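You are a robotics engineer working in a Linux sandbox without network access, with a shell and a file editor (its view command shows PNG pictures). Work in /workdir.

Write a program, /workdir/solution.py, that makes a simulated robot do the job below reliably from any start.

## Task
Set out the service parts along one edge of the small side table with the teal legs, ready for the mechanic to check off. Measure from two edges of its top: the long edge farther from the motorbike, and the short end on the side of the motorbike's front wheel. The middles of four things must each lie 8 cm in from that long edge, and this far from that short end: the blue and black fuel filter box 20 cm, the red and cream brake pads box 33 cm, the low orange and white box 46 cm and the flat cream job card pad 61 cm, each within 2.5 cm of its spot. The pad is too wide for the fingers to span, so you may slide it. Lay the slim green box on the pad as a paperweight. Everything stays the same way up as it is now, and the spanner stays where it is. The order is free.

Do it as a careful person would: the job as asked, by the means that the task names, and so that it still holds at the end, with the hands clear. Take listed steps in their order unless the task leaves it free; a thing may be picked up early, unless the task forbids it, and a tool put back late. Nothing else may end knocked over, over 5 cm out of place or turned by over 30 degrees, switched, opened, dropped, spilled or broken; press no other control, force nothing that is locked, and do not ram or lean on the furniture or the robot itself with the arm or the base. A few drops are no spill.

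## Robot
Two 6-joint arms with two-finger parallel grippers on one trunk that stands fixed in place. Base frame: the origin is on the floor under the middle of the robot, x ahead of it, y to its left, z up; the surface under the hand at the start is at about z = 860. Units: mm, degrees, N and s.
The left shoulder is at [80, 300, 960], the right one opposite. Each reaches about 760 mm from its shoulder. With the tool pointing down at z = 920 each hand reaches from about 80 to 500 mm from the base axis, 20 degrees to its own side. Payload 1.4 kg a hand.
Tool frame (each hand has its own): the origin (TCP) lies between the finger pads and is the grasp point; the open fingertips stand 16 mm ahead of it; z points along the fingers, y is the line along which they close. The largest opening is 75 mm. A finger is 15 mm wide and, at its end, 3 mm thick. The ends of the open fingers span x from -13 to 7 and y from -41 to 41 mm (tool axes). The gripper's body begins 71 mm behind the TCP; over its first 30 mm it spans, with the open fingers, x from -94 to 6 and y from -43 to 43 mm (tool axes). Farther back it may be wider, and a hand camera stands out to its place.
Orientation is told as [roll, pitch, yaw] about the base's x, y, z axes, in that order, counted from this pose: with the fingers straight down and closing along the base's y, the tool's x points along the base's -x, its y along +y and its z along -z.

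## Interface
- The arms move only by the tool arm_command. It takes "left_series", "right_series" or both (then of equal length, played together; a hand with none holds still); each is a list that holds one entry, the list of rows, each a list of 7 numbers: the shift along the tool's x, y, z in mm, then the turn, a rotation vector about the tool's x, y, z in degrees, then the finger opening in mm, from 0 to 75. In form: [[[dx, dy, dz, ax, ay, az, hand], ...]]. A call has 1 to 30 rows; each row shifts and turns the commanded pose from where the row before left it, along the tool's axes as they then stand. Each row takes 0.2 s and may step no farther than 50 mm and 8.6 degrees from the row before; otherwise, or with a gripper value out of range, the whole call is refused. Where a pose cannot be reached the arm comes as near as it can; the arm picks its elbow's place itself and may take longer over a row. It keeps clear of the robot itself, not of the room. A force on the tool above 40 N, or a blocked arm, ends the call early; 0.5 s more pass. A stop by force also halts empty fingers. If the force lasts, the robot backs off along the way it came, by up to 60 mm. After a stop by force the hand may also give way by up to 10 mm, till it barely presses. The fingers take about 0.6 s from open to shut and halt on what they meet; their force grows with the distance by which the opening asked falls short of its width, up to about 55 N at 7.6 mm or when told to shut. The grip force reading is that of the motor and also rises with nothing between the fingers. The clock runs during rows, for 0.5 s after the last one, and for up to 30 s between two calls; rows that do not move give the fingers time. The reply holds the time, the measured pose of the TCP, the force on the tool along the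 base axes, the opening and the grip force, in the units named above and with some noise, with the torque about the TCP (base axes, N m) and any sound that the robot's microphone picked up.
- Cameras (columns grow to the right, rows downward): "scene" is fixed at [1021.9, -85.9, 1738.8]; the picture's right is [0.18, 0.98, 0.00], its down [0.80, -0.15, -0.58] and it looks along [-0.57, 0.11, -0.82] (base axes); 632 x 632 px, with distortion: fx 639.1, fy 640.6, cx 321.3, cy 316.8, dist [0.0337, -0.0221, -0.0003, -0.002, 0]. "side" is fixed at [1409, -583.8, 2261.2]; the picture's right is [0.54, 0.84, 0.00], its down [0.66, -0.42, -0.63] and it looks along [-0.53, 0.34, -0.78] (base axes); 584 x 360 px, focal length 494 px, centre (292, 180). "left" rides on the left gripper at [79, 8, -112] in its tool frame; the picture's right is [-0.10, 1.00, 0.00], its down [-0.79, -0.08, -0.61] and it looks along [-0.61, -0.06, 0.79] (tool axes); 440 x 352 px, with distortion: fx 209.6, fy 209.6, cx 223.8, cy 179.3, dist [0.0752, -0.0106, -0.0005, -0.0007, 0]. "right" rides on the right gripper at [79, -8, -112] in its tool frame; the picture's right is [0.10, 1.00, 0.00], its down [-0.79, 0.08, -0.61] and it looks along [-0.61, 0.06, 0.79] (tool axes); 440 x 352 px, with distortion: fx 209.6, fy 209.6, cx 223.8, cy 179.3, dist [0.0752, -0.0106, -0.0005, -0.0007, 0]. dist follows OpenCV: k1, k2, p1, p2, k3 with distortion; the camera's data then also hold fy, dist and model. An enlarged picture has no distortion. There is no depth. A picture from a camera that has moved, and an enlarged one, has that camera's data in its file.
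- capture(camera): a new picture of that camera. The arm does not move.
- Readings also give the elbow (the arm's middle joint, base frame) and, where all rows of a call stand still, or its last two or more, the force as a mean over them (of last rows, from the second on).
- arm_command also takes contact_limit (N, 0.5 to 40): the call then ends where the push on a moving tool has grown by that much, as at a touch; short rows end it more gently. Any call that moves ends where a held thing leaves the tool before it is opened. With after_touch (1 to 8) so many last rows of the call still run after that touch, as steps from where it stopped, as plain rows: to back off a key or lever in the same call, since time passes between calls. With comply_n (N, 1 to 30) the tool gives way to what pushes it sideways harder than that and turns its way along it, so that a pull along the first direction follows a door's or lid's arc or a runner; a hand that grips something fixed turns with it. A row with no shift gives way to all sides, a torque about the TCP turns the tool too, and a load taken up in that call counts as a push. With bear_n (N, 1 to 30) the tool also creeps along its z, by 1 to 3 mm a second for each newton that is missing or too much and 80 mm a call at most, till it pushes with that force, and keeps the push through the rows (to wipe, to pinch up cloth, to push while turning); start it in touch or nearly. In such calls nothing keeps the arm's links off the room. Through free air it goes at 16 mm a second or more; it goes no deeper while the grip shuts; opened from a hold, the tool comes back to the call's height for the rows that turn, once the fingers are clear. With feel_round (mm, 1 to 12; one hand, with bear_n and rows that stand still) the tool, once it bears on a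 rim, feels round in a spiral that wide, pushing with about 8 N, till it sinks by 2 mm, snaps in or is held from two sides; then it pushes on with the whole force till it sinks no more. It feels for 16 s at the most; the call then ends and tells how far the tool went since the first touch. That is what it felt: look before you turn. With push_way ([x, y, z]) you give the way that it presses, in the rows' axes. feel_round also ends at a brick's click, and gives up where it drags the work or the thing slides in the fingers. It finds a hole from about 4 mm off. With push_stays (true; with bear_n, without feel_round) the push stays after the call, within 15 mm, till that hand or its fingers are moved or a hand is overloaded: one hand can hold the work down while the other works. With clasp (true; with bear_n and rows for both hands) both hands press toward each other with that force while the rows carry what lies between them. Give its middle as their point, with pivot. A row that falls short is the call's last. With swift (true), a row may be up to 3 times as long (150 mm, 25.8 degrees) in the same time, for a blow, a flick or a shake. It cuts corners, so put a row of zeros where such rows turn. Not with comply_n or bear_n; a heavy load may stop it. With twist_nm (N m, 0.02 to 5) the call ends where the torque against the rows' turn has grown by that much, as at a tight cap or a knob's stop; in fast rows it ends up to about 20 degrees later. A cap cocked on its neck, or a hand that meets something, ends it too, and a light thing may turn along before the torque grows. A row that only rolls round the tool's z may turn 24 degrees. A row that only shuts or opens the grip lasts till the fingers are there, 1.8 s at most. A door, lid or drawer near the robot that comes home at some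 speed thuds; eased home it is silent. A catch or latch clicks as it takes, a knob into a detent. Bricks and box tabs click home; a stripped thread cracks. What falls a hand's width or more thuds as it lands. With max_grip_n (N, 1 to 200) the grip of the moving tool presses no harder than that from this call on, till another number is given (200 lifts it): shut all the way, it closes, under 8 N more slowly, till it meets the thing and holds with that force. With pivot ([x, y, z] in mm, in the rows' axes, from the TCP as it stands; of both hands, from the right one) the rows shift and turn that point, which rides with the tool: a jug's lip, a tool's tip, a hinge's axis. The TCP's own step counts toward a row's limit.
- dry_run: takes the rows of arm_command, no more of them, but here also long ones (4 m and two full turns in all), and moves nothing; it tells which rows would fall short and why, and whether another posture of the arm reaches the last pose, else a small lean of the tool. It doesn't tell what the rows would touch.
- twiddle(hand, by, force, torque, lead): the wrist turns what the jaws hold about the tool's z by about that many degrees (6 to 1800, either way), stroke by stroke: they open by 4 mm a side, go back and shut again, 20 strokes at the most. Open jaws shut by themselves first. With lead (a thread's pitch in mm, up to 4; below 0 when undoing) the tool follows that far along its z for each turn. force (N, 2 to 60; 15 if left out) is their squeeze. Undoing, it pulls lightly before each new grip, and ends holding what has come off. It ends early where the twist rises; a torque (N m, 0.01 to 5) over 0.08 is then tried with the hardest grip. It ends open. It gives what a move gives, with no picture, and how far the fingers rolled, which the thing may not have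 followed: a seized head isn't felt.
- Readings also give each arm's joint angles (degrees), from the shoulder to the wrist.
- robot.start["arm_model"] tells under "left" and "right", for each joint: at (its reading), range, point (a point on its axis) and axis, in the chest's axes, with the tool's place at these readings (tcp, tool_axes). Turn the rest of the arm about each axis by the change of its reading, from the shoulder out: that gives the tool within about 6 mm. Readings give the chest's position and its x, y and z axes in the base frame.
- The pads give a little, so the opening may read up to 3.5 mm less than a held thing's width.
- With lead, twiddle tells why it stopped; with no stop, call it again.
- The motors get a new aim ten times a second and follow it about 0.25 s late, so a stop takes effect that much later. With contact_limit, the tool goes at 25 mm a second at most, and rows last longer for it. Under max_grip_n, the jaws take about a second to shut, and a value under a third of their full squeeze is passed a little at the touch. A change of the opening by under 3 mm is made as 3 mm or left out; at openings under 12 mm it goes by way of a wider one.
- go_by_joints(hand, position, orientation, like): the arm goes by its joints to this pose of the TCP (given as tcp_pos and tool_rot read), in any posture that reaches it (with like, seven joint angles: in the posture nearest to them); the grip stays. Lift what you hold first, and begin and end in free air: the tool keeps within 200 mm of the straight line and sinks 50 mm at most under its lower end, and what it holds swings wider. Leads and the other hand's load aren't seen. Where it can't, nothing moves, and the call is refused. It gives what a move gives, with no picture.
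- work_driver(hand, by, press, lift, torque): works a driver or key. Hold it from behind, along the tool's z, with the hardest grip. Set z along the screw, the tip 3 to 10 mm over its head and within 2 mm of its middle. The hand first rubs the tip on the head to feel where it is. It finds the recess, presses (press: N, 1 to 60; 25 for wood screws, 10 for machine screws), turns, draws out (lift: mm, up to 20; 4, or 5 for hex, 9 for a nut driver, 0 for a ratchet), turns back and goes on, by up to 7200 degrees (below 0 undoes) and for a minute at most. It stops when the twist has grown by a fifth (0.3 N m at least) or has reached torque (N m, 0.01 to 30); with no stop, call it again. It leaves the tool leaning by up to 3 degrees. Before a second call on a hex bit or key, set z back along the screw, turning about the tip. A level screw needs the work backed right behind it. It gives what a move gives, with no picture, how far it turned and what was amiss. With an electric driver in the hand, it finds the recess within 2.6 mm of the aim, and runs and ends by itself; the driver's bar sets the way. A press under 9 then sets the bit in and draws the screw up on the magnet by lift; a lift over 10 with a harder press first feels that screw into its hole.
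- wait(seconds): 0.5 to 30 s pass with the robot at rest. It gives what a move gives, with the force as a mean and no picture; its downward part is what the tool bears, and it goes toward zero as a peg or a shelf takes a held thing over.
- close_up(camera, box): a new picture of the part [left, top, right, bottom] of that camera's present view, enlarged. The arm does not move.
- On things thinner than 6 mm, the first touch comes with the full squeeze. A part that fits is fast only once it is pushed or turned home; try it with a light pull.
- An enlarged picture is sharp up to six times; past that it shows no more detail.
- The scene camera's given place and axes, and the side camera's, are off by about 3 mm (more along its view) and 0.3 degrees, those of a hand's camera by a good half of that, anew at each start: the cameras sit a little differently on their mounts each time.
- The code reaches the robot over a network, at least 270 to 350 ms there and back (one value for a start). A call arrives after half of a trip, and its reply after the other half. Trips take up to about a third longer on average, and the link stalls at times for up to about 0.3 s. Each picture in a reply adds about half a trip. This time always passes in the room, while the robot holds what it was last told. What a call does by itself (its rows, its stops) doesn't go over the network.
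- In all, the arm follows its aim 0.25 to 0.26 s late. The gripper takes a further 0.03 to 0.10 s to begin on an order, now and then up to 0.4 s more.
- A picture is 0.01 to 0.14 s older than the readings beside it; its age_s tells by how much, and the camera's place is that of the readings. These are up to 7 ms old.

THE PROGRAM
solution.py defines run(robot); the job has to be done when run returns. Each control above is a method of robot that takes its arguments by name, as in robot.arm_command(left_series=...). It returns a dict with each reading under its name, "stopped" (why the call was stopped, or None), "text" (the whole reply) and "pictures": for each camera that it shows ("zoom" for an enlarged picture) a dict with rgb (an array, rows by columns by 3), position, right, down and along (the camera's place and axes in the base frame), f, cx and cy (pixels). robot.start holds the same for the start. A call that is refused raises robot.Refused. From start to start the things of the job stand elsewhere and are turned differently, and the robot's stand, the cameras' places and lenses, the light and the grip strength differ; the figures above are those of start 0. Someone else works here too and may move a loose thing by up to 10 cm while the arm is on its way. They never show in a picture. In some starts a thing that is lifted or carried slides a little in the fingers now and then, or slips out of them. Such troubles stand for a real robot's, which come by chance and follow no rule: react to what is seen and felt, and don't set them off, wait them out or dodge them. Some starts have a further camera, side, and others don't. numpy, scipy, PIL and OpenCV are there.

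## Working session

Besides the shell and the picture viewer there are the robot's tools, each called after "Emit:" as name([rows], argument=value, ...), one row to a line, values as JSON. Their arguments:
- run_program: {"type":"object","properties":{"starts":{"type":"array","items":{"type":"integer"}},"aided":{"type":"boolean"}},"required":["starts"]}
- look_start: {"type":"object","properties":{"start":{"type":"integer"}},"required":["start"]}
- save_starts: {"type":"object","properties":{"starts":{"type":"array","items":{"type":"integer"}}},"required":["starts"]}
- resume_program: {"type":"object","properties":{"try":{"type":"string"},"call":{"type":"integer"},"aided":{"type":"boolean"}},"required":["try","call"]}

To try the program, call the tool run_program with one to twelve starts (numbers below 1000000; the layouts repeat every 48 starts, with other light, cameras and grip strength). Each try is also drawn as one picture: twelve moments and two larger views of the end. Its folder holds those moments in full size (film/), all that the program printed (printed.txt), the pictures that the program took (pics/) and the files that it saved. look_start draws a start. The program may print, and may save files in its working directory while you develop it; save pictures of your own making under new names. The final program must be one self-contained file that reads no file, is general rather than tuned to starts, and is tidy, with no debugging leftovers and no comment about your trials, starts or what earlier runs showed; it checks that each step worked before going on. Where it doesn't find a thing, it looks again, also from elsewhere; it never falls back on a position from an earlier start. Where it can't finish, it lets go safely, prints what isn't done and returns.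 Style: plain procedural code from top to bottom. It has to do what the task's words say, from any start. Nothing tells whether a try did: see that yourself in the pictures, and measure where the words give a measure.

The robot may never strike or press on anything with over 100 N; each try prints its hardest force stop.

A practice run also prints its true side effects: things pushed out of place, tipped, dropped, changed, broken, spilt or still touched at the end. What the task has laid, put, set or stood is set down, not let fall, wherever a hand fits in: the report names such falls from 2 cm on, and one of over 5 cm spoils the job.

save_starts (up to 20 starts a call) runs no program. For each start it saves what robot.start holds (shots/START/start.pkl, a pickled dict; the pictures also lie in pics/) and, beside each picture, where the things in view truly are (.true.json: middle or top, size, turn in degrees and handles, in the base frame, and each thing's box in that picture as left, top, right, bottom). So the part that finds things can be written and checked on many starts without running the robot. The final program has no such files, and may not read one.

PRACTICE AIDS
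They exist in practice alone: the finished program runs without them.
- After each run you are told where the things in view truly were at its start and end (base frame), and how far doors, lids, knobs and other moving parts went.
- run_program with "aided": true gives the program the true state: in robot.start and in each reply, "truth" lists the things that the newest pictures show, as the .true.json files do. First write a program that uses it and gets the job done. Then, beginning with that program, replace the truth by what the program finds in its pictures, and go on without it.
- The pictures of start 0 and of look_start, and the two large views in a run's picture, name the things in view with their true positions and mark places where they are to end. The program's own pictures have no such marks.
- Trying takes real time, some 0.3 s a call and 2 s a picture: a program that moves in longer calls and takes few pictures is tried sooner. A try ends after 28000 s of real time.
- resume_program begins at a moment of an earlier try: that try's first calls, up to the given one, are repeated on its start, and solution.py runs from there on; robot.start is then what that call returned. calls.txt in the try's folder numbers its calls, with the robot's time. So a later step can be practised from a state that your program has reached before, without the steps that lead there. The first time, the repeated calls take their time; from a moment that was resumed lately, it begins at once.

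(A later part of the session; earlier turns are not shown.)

View /workdir/viz/a.png

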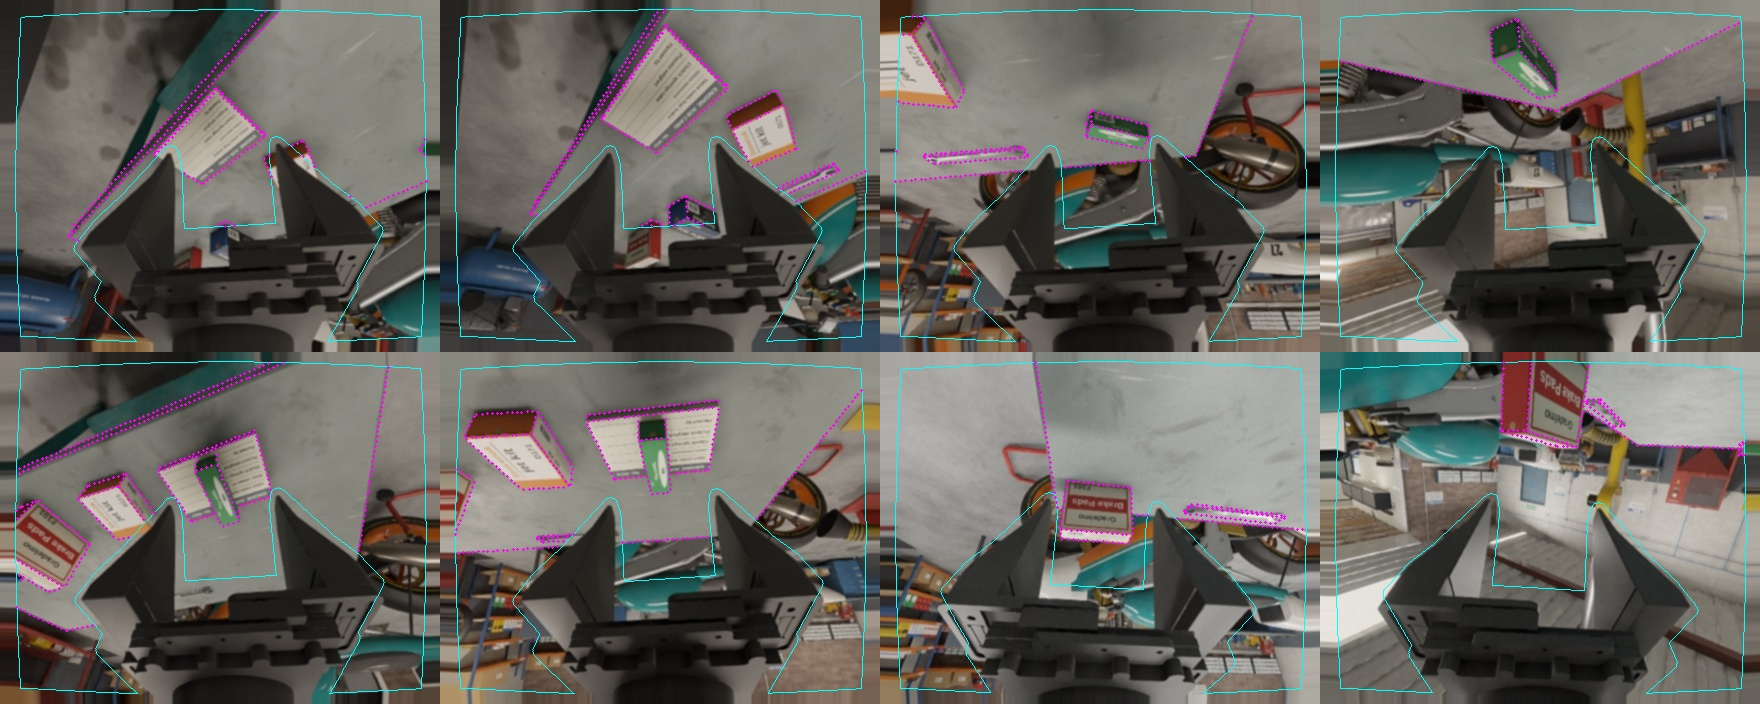

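```bash
cd /workdir; wc -l src/*; cat src/1_base.py src/2_vision.py
```

```text
  173 src/1_base.py
  399 src/2_vision.py
  212 src/3_arm.py
  307 src/4_plan.py
  203 src/5_job.py
   43 src/9_debug.py
 1337 total
"""Sets out the service parts along the edge of the side table and lays the green box on the pad.

Each round looks the table over with the hands drawn back, picks one move, aims it by the hand's
camera and makes it. Things are carried low, round one another; the pad is slid by its top.
Lengths are in mm and angles in degrees. A thing's pose is [x, y, z, yaw] of its middle.
"""
from functools import lru_cache
from itertools import product

import cv2
import numpy as np
from scipy.sparse import coo_matrix
from scipy.sparse.csgraph import dijkstra
from scipy.spatial.transform import Rotation

# ---------------------------------------------------------------- the job

TOP = 860.0
BEVEL = 4.0
SIZE = {"table": np.array([800.0, 420, 32]), "fuel": np.array([100.0, 50, 50]),
        "brake": np.array([100.0, 30, 85]), "jet": np.array([80.0, 60, 30]),
        "pad": np.array([127.0, 90, 9]), "green": np.array([90.0, 26, 26]),
        "spanner": np.array([184.0, 23, 5])}
TITLE = {"green": "green box", "fuel": "fuel filter box", "pad": "job card pad",
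         "brake": "brake pads box", "jet": "orange and white box"}
FROM_END = {"fuel": 200, "brake": 330, "jet": 460, "pad": 610}
FROM_EDGE = 80 + BEVEL
TWIST = {"fuel": 16, "brake": 45, "jet": 7, "green": 40}
LIFT, CLEAR, GRIP = 20, 55, 35
ORDER = ["pad", "green", "jet", "fuel", "brake"]

# How much a pixel of each colour speaks for a thing's end, side and top, and against bare table.
# Colours: red, orange, green, blue, white, dark, cream, plain.
LOOKS = {"green": [[-1, -1, 3, -1, 0, 0, 0, -1.5], [-1, -1, 3, -1, 0, 0, 0, -1.5], [-1, -1, 3, -1, 1, 0, 0, -1.5]],
         "fuel": [[-1, 0, -1, 3, -1, .5, 0, -1.5], [-1, -1, -1, 3, 0, 1.5, 0, -1.2], [-1, -1, -1, 3, 0, 1.5, 0, -1]],
         "pad": [[0, -1, -1, -1, .5, 0, 1, -.5], [2, -1, -1, -1, .5, 0, 1, -.5], [0, -2, -1, -1, 2, -.5, .5, -1]],
         "brake": [[3, 0, -1, -1, -.5, -.5, 0, -1.5], [2, 0, -1, -1, .5, .5, 1.5, -.6], [2, 0, -1, -1, 2, -.5, 1, -1.5]],
         "jet": [[0, 3, -1, -1, -.5, -.5, 0, -1.5], [0, 2, -1, -1, 1, .5, 1, -.6], [-1, 3, -1, -1, 2, -.5, 1, -1.5]]}
USUAL_EVIDENCE = {"green": 2.3, "fuel": 1.0, "pad": 1.4, "brake": 1.5, "jet": 1.9}

# ---------------------------------------------------------------- the robot

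SIDE = {"left": 1, "right": -1}
UPPER_ARM, FOREARM, ELBOW_ZERO, WRIST, TOOL_AHEAD, TOOL_ASIDE = 264.0, 252.2, 13.77, 74.0, 166.3, 44.0
JOINT_RANGE = np.array([[-100, 100], [-35, 110], [29, 158], [-83, 83], [-80, 80], [-113, 113]], float)
EASY_MARGIN = np.array([20, 15, 25, 12, 35, 30])
OPEN = 75.0
FAST, SLOW = 30, 14
UP = np.array([0.0, 0, 1])
DOWN = np.diag([-1.0, 1, -1])
CUBE = np.array([[x, y, z] for x in (-.5, .5) for y in (-.5, .5) for z in (-.5, .5)])
# Cuts through a finger, in tool axes: z, x of its slanted edge, thickness. Its straight edge is at FINGER_X.
FINGER = np.array([[16, -5, 1.4], [8, -13, 3.3], [0, -21, 4.7], [-10, -31, 6.3], [-22, -44, 10.8],
                   [-36, -58, 16.7], [-50, -94, 22.7], [-63, -94, 24.9]])
FINGER_X = 6.5
ROOM_CAMERA = np.diag([.25, .25, .25, 3, 3, 3]) ** 2


class Trouble(Exception):
    """A step did not go as planned."""


# ---------------------------------------------------------------- geometry

def spin(yaw):
    """Rotation matrices about the vertical."""
    a = np.radians(yaw)
    c, s, o = np.cos(a), np.sin(a), np.zeros_like(a)
    return np.stack([np.stack([c, -s, o], -1), np.stack([s, c, o], -1), np.stack([o, o, o + 1], -1)], -2)


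def turn(rotvec):
    return Rotation.from_rotvec(rotvec, degrees=True).as_matrix()


def rotvec_of(matrix):
    return Rotation.from_matrix(matrix).as_rotvec(degrees=True)


def wrap(angle, period=360):
    return (angle + period / 2) % period - period / 2


def ramp(x, zero, one):
    return np.clip((x - zero) / (one - zero), 0, 1)


def tool_axes(yaw, lean, roll=0):
    """The tool pointing down, leant towards the heading yaw and rolled about its fingers."""
    return spin(yaw) @ turn([0, -lean, 0]) @ DOWN @ spin(roll)


def to_world(pose, points):
    return points @ spin(pose[3]).T + pose[:3]


def to_local(pose, points):
    return (points - pose[:3]) @ spin(pose[3])


def corners(name, pose):
    return to_world(pose, CUBE * SIZE[name])


def box_distance(name, pose, points):
    """Distance of points from a thing; below zero inside it."""
    d = np.abs(to_local(pose, points)) - SIZE[name] / 2
    return np.linalg.norm(np.maximum(d, 0), axis=-1) + np.minimum(d.max(-1), 0)


def edge_room(table, points):
    """How far points lie in from the nearest edge of the table."""
    return (SIZE["table"][:2] / 2 - np.abs(to_local(table, points)[..., :2])).min(-1)


def rests_on_pad(world, pose):
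    return "pad" in world and bool((np.abs(to_local(world["pad"], pose[:3])[:2]) < SIZE["pad"][:2] / 2).all())


# ---------------------------------------------------------------- arm model

def joints_for(side, p, axes):
    """Joint angles for tool poses. Beyond reach the elbow comes out straight, which is out of range."""
    x, z = axes[..., 0], axes[..., 2]
    w = p - TOOL_AHEAD * z - TOOL_ASIDE * x - [60, 300 * side, 960]
    swing = np.arctan2(w[..., 1], w[..., 0])
    frame = spin(np.degrees(swing))
    out, across = frame[..., 0], frame[..., 1]
    pitch = np.arctan2((z * out).sum(-1), z[..., 2]) % (2 * np.pi)
    sway = np.arcsin(np.clip((z * across).sum(-1), -1, 1))
    r = np.hypot(w[..., 0], w[..., 1]) - 20 - WRIST * np.sin(pitch)
    h = w[..., 2] - WRIST * np.cos(pitch)
    bend = np.arccos(np.clip((r * r + h * h - UPPER_ARM ** 2 - FOREARM ** 2) / (2 * UPPER_ARM * FOREARM), -1, 1))
    shoulder = np.arctan2(r, h) - np.arctan2(FOREARM * np.sin(bend), UPPER_ARM + FOREARM * np.cos(bend))
    elbow = bend + np.radians(ELBOW_ZERO)
    unrolled = np.cos(pitch)[..., None] * out - np.sin(pitch)[..., None] * UP
    roll = np.arctan2((np.cross(unrolled, x) * z).sum(-1), (unrolled * x).sum(-1))
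    return np.degrees(np.stack([swing, shoulder, elbow, pitch - shoulder - elbow, sway, roll], -1))


def links_at(side, q):
    """For joint angles: the TCP, the tool's axes, a point on each joint's axis and those axes."""
    frame = spin(q[..., 0])
    out, across, up = frame[..., 0], frame[..., 1], frame[..., 2]
    a = np.radians(q)[..., None]
    slopes = np.cumsum(a[..., 1:4, :], -2)
    slopes[..., 1, :] -= np.radians(ELBOW_ZERO)
    upper, fore, link = np.moveaxis(np.sin(slopes) * out[..., None, :] + np.cos(slopes) * UP, -2, 0)
    foot = np.zeros_like(out) + [60, 300 * side, 960]
    points = np.cumsum(np.stack([foot, 20 * out, UPPER_ARM * upper, FOREARM * fore, WRIST * link, 0 * out], -2), -2)
    unrolled = np.cross(across, link)
    z = np.cos(a[..., 4, :]) * link + np.sin(a[..., 4, :]) * across
    x = np.cos(a[..., 5, :]) * unrolled + np.sin(a[..., 5, :]) * np.cross(z, unrolled)
    tcp = points[..., 5, :] + TOOL_AHEAD * z + TOOL_ASIDE * x
    return tcp, np.stack([x, np.cross(z, x), z], -1), points, np.stack([up, across, across, across, -unrolled, z], -2)


@lru_cache
def hand_parts(side, gap):
    """The hand as convex pieces, each a set of points in tool axes."""
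    parts = []
    for sign in (-1, 1):
        for cuts in (FINGER[:6], FINGER[5:]):
            parts.append([[x, sign * (gap / 2 + y), z] for z, back, thick in cuts for y in (0, thick)
                          for x in np.linspace(back, FINGER_X, int((FINGER_X - back) / 18) + 2)])
    parts.append([[x, y, z] for x in np.linspace(-94, 6, 5) for y in np.linspace(-43, 43, 5) for z in (-59, -84)])
    ring = spin(np.arange(0.0, 360, 45))[..., 0]
    parts.append(np.concatenate([r * ring + [-TOOL_ASIDE, 0, z] for r, z in ((36, -105), (36, -130), (66, -166))]))
    camera = np.array([84, 8 * side, -118])
    parts.append(np.vstack([CUBE * 24 + camera, np.linspace([0, 0, -112], camera, 6)]))
    return [np.array(part, float) for part in parts]


# ---------------------------------------------------------------- pictures

def make_view(picture):
    """A picture without distortion, with its camera's pose and a mask of the pixels that may be used."""
    lens = np.array([[picture["f"], 0, picture["cx"] - .5],
                     [0, picture.get("fy", picture["f"]), picture["cy"] - .5], [0, 0, 1]])
    height, width = picture["rgb"].shape[:2]
    dist = np.array(picture.get("dist", np.zeros(5)), float)
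    u, v = cv2.initUndistortRectifyMap(lens, dist, None, lens, (width, height), cv2.CV_32FC1)
    rgb = cv2.remap(np.asarray(picture["rgb"], np.uint8), u, v, cv2.INTER_CUBIC, borderMode=cv2.BORDER_REPLICATE)
    axes = Rotation.from_matrix(np.stack([picture["right"], picture["down"], picture["along"]], 1)).as_matrix()
    return {"lens": lens, "axes": axes, "eye": np.array(picture["position"], float),
            "log": np.log(cv2.GaussianBlur(rgb.astype(np.float32), (0, 0), 0.7) + 12),
            "free": (u > 1) & (v > 1) & (u < width - 2) & (v < height - 2)}


def shifted(view, shift, pivot):
    """The view with its camera turned about pivot by shift[:3] and moved by shift[3:6]."""
    rotation = turn(shift[:3])
    return {**view, "axes": rotation @ view["axes"], "eye": rotation @ (view["eye"] - pivot) + pivot + shift[3:6]}


def project(view, points):
    q = (points - view["eye"]) @ (view["lens"] @ view["axes"].T).T
    return q[..., :2] / np.maximum(q[..., 2:], 1), q[..., 2]


def sample(image, uv):
    uv = uv.astype(np.float32)
    return cv2.remap(image, uv[..., 0], uv[..., 1], cv2.INTER_LINEAR, borderMode=cv2.BORDER_REPLICATE)


def outline(view, points, grow=0):
    """Mask of the pixels that a convex body covers."""
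    mask = np.zeros(view["free"].shape, np.uint8)
    uv, depth = project(view, points)
    if (depth > 10).sum() > 2:
        hull = cv2.convexHull(np.round(uv[depth > 10]).astype(np.int32))
        cv2.fillConvexPoly(mask, hull, 1)
        if grow:
            cv2.polylines(mask, [hull], True, 1, 2 * grow)
    return mask > 0


def table_top(view, world):
    grid = np.stack(np.meshgrid(np.linspace(-.485, .485, 41), np.linspace(-.475, .475, 21), [.6]), -1).reshape(-1, 3)
    return outline(view, to_world(world["table"], grid * SIZE["table"])) & view["free"]


def bare_table(view, world):
    """Mask of the pixels where the table's top should show."""
    mask = table_top(view, world)
    for name in world:
        if name != "table":
            mask &= ~outline(view, corners(name, world[name]), 4)
    return mask


def colours(view, world):
    """Each pixel's share in the colours of LOOKS, all judged against the table's top."""
    bare = bare_table(view, world)
    tint = view["log"] - np.median(view["log"][bare if bare.sum() > 200 else view["free"]], 0)
    red, blue, light = tint[..., 0] - tint[..., 1], tint[..., 2] - tint[..., 1], tint.mean(2)
    hue, strength = np.degrees(np.arctan2(blue, red)), np.hypot(red, blue)
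    vivid = ramp(strength, .08, .2)
    shares = [vivid * ramp(np.abs(wrap(hue - middle)), 31, 19) for middle in (0, -50, -140, 130)]
    white, dark = (1 - vivid) * ramp(light, .09, .2), (1 - vivid) * ramp(light, -.45, -.75)
    rest = 1 - vivid - white - dark
    cream = rest * ramp(strength * np.cos(np.radians(hue + 45)), .02, .05)
    trust = np.where(table_top(view, world), 1, .15)
    shares = [share * trust for share in shares + [white, dark, cream]]
    plain = rest - cream + .25 * (trust < 1)
    return np.stack(shares + [plain], -1).astype(np.float32) * view["free"][..., None]


def row_sums(shares, name):
    """Running sums along the rows of what speaks for each kind of face of a thing."""
    return [np.pad(np.cumsum(shares @ np.array(w, np.float32), 1), ((1, 1), (1, 0))) for w in LOOKS[name]]


def face_sum(sums, uv, rows=12):
    """Sum of the evidence in each of many quadrilaterals; zero for those that face away."""
    total = np.zeros(len(uv))
    a, b = uv, np.roll(uv, -1, 1)
    facing = (a[..., 0] * b[..., 1] - a[..., 1] * b[..., 0]).sum(1) < 0
    a, b = a[facing, None], b[facing, None]
    low, high = np.clip([a[..., 1].min((1, 2)), a[..., 1].max((1, 2))], -1, len(sums) - 2)
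    row = (low[:, None] + (high - low)[:, None] * (np.arange(rows) + .5) / rows)[..., None]
    crossing = (b[..., 1] <= row).astype(int) - (a[..., 1] <= row)
    column = a[..., 0] + (row - a[..., 1]) * (b[..., 0] - a[..., 0]) / np.where(crossing, b[..., 1] - a[..., 1], 1)
    values = sums[np.round(row).astype(int) + 1, np.clip(column + 1, 0, sums.shape[1] - 1).astype(int)]
    total[facing] = (values * crossing).sum((1, 2)) * (high - low) / rows
    return total


def evidence(view, sums, name, middles, frames):
    """How well the picture's colours bear out each of many poses of a thing."""
    total = 0
    for axis, sign in ((0, -1), (0, 1), (1, -1), (1, 1), (2, 1)):
        quad = np.roll([[sign, -1, -sign], [sign, 1, -sign], [sign, 1, sign], [sign, -1, sign]], axis, 1)
        uv, depth = project(view, np.einsum("nij,kj->nki", frames, quad * SIZE[name] / 2) + middles[:, None])
        total = total + face_sum(sums[axis], uv) * (depth.min(1) > 5)
    return total


def climb(score, middle, spread, first=1000):
    """The best point of a score, by drawing ever tighter clouds of guesses."""
    random, cloud = np.random.default_rng(0), np.diag(spread ** 2) if spread.ndim == 1 else spread
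    floor = np.diag(np.diag(cloud)) * 4e-4
    for count in [first] + [400] * 6:
        guesses = random.multivariate_normal(middle, cloud, count)
        best = guesses[np.argsort(-score(guesses))[:35]]
        middle, cloud = best.mean(0), 1.3 * np.cov(best.T) + floor
    return middle


# ---------------------------------------------------------------- fitting edges

def hidden_by(name, pose, eye, points):
    start, half = to_local(pose, eye), SIZE[name] / 2 + 2
    ray = to_local(pose, points) - start + 1e-9
    a, b = (-half - start) / ray, (half - start) / ray
    enter, leave = np.minimum(a, b).max(1), np.maximum(a, b).min(1)
    return (enter < leave) & (enter < 1) & (leave > 0)


def edge_points(view, world, name):
    """Points on a thing's edges that the camera sees, a few pixels apart, and the edges' directions."""
    pose, half = world[name], SIZE[name] / 2
    eye, limit = to_local(pose, view["eye"]), np.array(view["free"].shape[::-1]) - 1
    points, ways = [np.zeros((0, 3))], [np.zeros((0, 3))]
    for k, i, j in ((0, 1, 2), (1, 2, 0), (2, 0, 1)):
        for si, sj in ((-1, -1), (-1, 1), (1, -1), (1, 1)):
            if si * eye[i] < half[i] and sj * eye[j] < half[j]:
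                continue
            steps = np.arange(2 - half[k], half[k] - 1.9)
            line = np.zeros((len(steps), 3))
            line[:, k], line[:, i], line[:, j] = steps, si * half[i], sj * half[j]
            line = to_world(pose, line)
            uv, depth = project(view, line)
            inside = (depth > 20) & ((uv > 0) & (uv < limit)).all(1)
            if inside.any():
                kept = np.unique(np.linalg.norm(uv[inside] - uv[inside][0], axis=1) // 5, return_index=True)[1]
                points.append(line[inside][kept])
                ways.append(np.tile(spin(pose[3])[:, k], (len(kept), 1)))
    points, ways = np.concatenate(points), np.concatenate(ways)
    u, v = np.round(project(view, points)[0]).astype(int).T
    seen = view["free"][v, u]
    for other in world:
        if other not in (name, "table"):
            seen &= ~hidden_by(other, world[other], view["eye"], points)
    return points[seen], ways[seen]


def contrast(step):
    """Size of a step in log colour, with changes of hue counting more than those of lightness."""
    grey = step.mean(-1, keepdims=True)
    return np.sqrt(3 * ((step - grey) ** 2).sum(-1) + grey[..., 0] ** 2)


def edge_slopes(view, points, ways, reach, run):
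    """For each point: the contrast across its edge at every half pixel within reach, and pixels per mm of shift."""
    uv, depth = project(view, points)
    along = project(view, points + ways)[0] - uv
    along /= np.linalg.norm(along, axis=1, keepdims=True) + 1e-9
    normal = along[:, ::-1] * [-1, 1]
    line = uv[:, None] + np.arange(-reach - 1, reach + 1.1, .5)[:, None] * normal[:, None]
    profile = np.mean([sample(view["log"], line + k * along[:, None]) for k in range(-run, run + 1, 2)], 0)
    camera = view["lens"] @ view["axes"].T
    gain = (normal @ camera[:2] - (normal * uv).sum(1, keepdims=True) * camera[2]) / depth[:, None]
    return contrast(profile[:, 4:] - profile[:, :-4]), gain


def match_edges(view, points, ways, reach):
    """For each point: pixels to the picture's nearest edge, that edge's strength, and pixels per mm of shift."""
    slope, gain = edge_slopes(view, points, ways, reach + 1, 2)
    before, here, after, steps = slope[:, :-2], slope[:, 1:-1], slope[:, 2:], np.arange(-reach - .5, reach + 1, .5)
    strength = ((here >= before) & (here > after)) * here ** 2 / (here ** 2 + .07 ** 2)
    offset = steps + np.clip(.25 * (before - after) / np.minimum(before - 2 * here + after, -1e-6), -.25, .25)
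    best = np.arange(len(points)), (strength * np.exp(-2 * (steps / reach) ** 2)).argmax(1)
    return offset[best], strength[best], gain


def shift_grid(mm, degrees):
    along = np.arange(-mm, mm + 1, 1.5)
    return np.stack(np.meshgrid(along, along, [0], np.linspace(-degrees, degrees, 11)), -1).reshape(-1, 4)


def edge_support(view, world, name, poses, run):
    """How well the picture's edges bear out each of many poses close to a thing's present one."""
    points, ways = edge_points(view, world, name)
    if len(points) < 10:
        return np.zeros(len(poses))
    slope, gain = edge_slopes(view, points, ways, 30, run)
    peaks = (slope == cv2.dilate(slope, np.ones((1, 7)))) * slope ** 2 / (slope ** 2 + .04 ** 2)
    peaks = cv2.filter2D(peaks, -1, np.array([[.1, .4, .8, 1, .8, .4, .1]]))
    peaks -= peaks.mean(1, keepdims=True)
    gain = np.column_stack([gain, np.radians(np.cross(points - world[name][:3], gain)[:, 2])])
    columns = np.clip(60.5 + 2 * (poses - world[name]) @ gain.T, 0, 120).astype(int)
    return peaks[np.arange(len(points)), columns].sum(1) / np.sqrt(len(points))


def robust_step(slopes, offsets, strengths, reach, prior, x):
    """One step of a least-squares fit that shrugs off stray edges. Gives the step and its information matrix."""
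    step = np.zeros(len(x))
    for _ in range(6):
        weights = strengths / (1 + ((offsets - slopes @ step) / (reach / 4)) ** 2)
        information = slopes.T @ (slopes * weights[:, None]) + prior
        step = np.linalg.solve(information, slopes.T @ (weights * offsets) - prior @ x)
    return step, information


def fit_edges(view, world, slack, camera_cov, pivot, reaches=(3, 3, 2, 2), first=np.zeros(6)):
    """Fits the camera's pose and the poses of the things in slack (name: spread) to the picture's edges.

    Gives the camera's shift, its covariance, the fitted world, and for each thing the share of its
    edge points that the picture bears out.
    """
    names = list(slack)
    prior = np.diag(np.repeat([0.0, 0.0] + [slack[name] ** -2 for name in names], 3))
    prior[:6, :6] = np.linalg.inv(camera_cov)
    x = np.concatenate([first, np.zeros(3 * len(names))])
    fitted = dict(world)
    for reach in reaches:
        now, rows = shifted(view, x, pivot), [np.zeros((0, len(x) + 3))]
        for k, name in enumerate(names):
            points, ways = edge_points(now, fitted, name)
            if len(points):
                offsets, strengths, gain = match_edges(now, points, ways, reach)
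                row = np.zeros((len(points), len(x) + 3))
                row[:, :3], row[:, 3:6] = np.radians(np.cross(gain, points - pivot - x[3:6])), -gain
                row[:, 6 + 3 * k:8 + 3 * k] = gain[:, :2]
                row[:, 8 + 3 * k] = np.radians(np.cross(points - fitted[name][:3], gain)[:, 2])
                row[:, -3], row[:, -2], row[:, -1] = offsets, strengths, k
                rows.append(row)
        rows = np.concatenate(rows)
        slopes, (offsets, strengths, owner) = rows[:, :-3], rows[:, -3:].T
        step, information = robust_step(slopes, offsets, strengths, reach, prior, x)
        x += step
        fitted.update({name: world[name] + np.insert(x[6 + 3 * k:9 + 3 * k], 2, 0) for k, name in enumerate(names)})
    borne_out = strengths * (np.abs(offsets - slopes @ step) < 1)
    quality = {name: borne_out[owner == k].sum() / max((owner == k).sum(), 1) for k, name in enumerate(names)}
    return x[:6], np.linalg.inv(information)[:6, :6], fitted, quality


# ---------------------------------------------------------------- finding the table and the things

def plan_view(view, middle, yaw, half, cell):
    """The picture as seen from above at the table's height, and the mask of its usable cells."""
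    a, b = np.meshgrid(np.arange(-half[0], half[0] + 1, cell), np.arange(-half[1], half[1] + 1, cell))
    points = to_world(np.array([*middle[:2], TOP - 2, yaw]), np.stack([a, b, 0 * a], -1))
    uv, depth = project(view, points)
    usable = (sample(view["free"].astype(np.float32), uv) > .99) & (depth > 0)
    return sample(view["log"], uv), usable, points


def table_guesses(view):
    """Some rectangles of the table's size that have clear edges and a plain inside."""
    cell, found = 5, []
    length, width = (SIZE["table"][:2] / cell).astype(int)
    view = {**view, "log": cv2.GaussianBlur(view["log"], (0, 0), .8)}
    for yaw in np.arange(0, 180, 1.5):
        image, usable, points = plan_view(view, [550, 0], yaw, (900, 600), cell)
        usable = cv2.erode(usable.astype(np.uint8), np.ones((3, 3))) > 0
        score, rough = 0, 0
        for axis, span, apart in ((0, length, width), (1, width, length)):
            step = np.roll(image, 1, axis) - np.roll(image, -1, axis)
            rough = rough + ramp(contrast(step), .05, .15)
            edge = contrast(cv2.blur(step, (15, 1) if axis == 0 else (1, 15)))
            edge = np.where(usable, edge ** 2 / (edge ** 2 + .04 ** 2), .45)
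            edge = cv2.blur(edge, (span, 1) if axis == 0 else (1, span))
            score = score + np.roll(edge, apart // 2, axis) + np.roll(edge, -apart // 2, axis)
        odd = np.maximum(ramp(rough, 0, 1), ramp(image.mean(2), np.log(90), np.log(60)))
        score = score - 2 * cv2.blur(np.where(usable, odd, .4), (length - 6, width - 6))
        score[np.linalg.norm(points[..., :2] - [550, 0], axis=2) > 400] = -9
        for row, column in np.argwhere((score == cv2.dilate(score, np.ones((9, 9)))) & (score > score.max() - .4)):
            found.append((score[row, column], [*points[row, column, :2], TOP - BEVEL - SIZE["table"][2] / 2, yaw]))
    guesses = []
    for _, pose in sorted(found, reverse=True)[:400]:
        pose = np.array(pose)
        if all(np.linalg.norm((pose - other)[:2]) > 30 or abs(wrap(pose[3] - other[3], 180)) > 4 for other in guesses):
            guesses.append(pose)
    return guesses[:12]


def fit_table(view, pose):
    """Gives how well the picture bears the table's edges out at the best pose near this one, and that pose."""
    poses = pose + shift_grid(27, 1.5)
    scores = edge_support(view, {"table": pose}, "table", poses, 10)
    return scores.max(), poses[scores.argmax()]


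def find_table(views):
    """The table's pose in the first view that shows it, or None."""
    fits = [[fit_table(view, guess) for view in views] for seen in views for guess in table_guesses(seen)]
    for view, (score, pose) in zip(views, max(fits, key=lambda row: sum(fit[0] for fit in row), default=[])):
        if score > 3.5:
            pose = fit_table(view, pose)[1]
            return fit_edges(view, {"table": pose}, {"table": 20.0}, ROOM_CAMERA, view["eye"], (4, 4, 3, 3, 2, 2))[2]["table"]
    return None


def camera_shift(view, table):
    """The small shift of a fixed camera that makes its picture agree with the table's pose, or None."""
    score, pose = fit_table(view, table)
    if score < 3.5:
        return None
    yaw = table[3] - pose[3]
    first = np.array([0, 0, yaw, *(table[:3] - view["eye"] - spin(yaw) @ (pose[:3] - view["eye"]))])
    return fit_edges(view, {"table": table}, {"table": .1}, ROOM_CAMERA + np.diag([0, 0, 1, 400, 400, 0]),
                     view["eye"], (4, 4, 3, 3, 2, 2), first)[0]


def resting_height(world, name, pose):
    return TOP + SIZE[name][2] / 2 + (SIZE["pad"][2] if name == "green" and rests_on_pad(world, pose) else 0)


def hiding(view, world, name):
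    """Mask of the pixels that belong to other things, but for the pad, which hides nothing."""
    mask = np.zeros(view["free"].shape, bool)
    for other in world:
        if other not in (name, "table", "spanner") and (other, name) != ("pad", "green"):
            mask |= outline(view, corners(other, world[other]))
    return mask


def search_thing(view, shares, world, name):
    """The pose anywhere on the table that the picture's colours bear out best."""
    sums = row_sums(shares * ~hiding(view, world, name)[..., None], name)
    a, b = np.meshgrid(*(np.arange(10 - half, half, 10) for half in SIZE["table"][:2] / 2))
    spots = to_world(world["table"], np.stack([a, b, 0 * a], -1).reshape(-1, 3))
    spots[:, 2] = TOP + SIZE[name][2] / 2
    scores = [evidence(view, sums, name, spots, spin(np.full(len(spots), yaw))) for yaw in (0.0, 60.0, 120.0)]
    spots = np.repeat(spots[np.argsort(-np.max(scores, 0))[:200]], 18, 0)
    yaws = np.tile(np.arange(0.0, 180, 10), 200)
    best = (evidence(view, sums, name, spots, spin(yaws)) * project(view, spots)[1] ** 2).argmax()
    z = resting_height(world, name, spots[best])
    x, y, yaw = climb(lambda g: evidence(view, sums, name, np.insert(g[:, :2], 2, z, 1), spin(g[:, 2])),
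                      np.array([*spots[best, :2], yaws[best]]), np.array([7.0, 7, 7]), 400)
    pose = np.array([x, y, z, yaw])
    poses = pose + shift_grid(15, 7)
    colour = evidence(view, sums, name, poses[:, :3], spin(poses[:, 3]))
    edges = edge_support(view, {**world, name: pose}, name, poses, 4)
    return poses[(edges + 8 * colour / max(colour.max(), 1)).argmax()]


def shown_share(view, world, name):
    """The share of a thing's outline that lies open to the camera."""
    box = corners(name, world[name])
    uv, depth = project(view, box)
    shown = outline(view, box) & view["free"] & ~hiding(view, world, name)
    return (depth.min() > 15) * shown.sum() / (cv2.contourArea(cv2.convexHull(uv.astype(np.float32))) + 1)


def likeness(view, shares, world, name):
    """How much the place where a thing should show looks like it; about 1 where it is there."""
    shown = view["free"] & ~hiding(view, world, name)
    pixels = (outline(view, corners(name, world[name])) & shown).sum()
    total = evidence(view, row_sums(shares * shown[..., None], name), name, world[name][None, :3], spin(world[name][None, 3]))
    return total[0] / max(pixels, 1) / USUAL_EVIDENCE[name]


def find_things(view, known, names):
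    """Adds to the known world those of the named things that this view shows beyond doubt."""
    world = dict(known)
    shares = colours(view, world)
    for name in names + names:
        world[name] = search_thing(view, shares, world, name)
    _, _, world, quality = fit_edges(view, world, dict.fromkeys(names, 5.0), np.eye(6) * 1e-6, view["eye"])
    debug('   find', {n: (round(shown_share(view, world, n), 2), round(likeness(view, shares, world, n), 2), round(quality[n], 2)) for n in names})  # DEBUG
    return {**known, **{name: world[name] for name in names if shown_share(view, world, name) > .4
                        and likeness(view, shares, world, name) > .42 and quality[name] > .45}}


def find_spanner(view, world):
    """The long, slim streak of fine detail on the bare table, if there is one."""
    view = {**view, "free": bare_table(view, world)}
    cell, best_score, best = 2, .1, None
    length, width = (SIZE["spanner"][:2] / cell).astype(int)
    for yaw in np.arange(0, 180, 4):
        image, usable, points = plan_view(view, world["table"], yaw, (450, 450), cell)
        usable = cv2.erode(usable.astype(np.uint8), np.ones((3, 3)))
        detail = ramp(contrast(np.roll(image, 1, 0) - np.roll(image, -1, 0)), .05, .15) * usable
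        score = 2 * cv2.blur(detail, (length, width)) - 2 * cv2.blur(detail, (length + 10, 3 * width))
        if score.max() > best_score:
            x, y, _ = points[np.unravel_index(score.argmax(), score.shape)]
            best_score, best = score.max(), np.array([x, y, TOP + SIZE["spanner"][2] / 2, yaw])
    return best


def bike_front(view, table, normal, along):
    """Which way along the table the motorbike beyond it faces: 1 or -1, or 0 where none shows.

    Its teal fairing hangs low behind the front wheel, while its teal tank lies high and farther back.
    """
    debug_bike(view, table, normal, along)  # DEBUG
    return -1 if along[1] > 0 else 1
```

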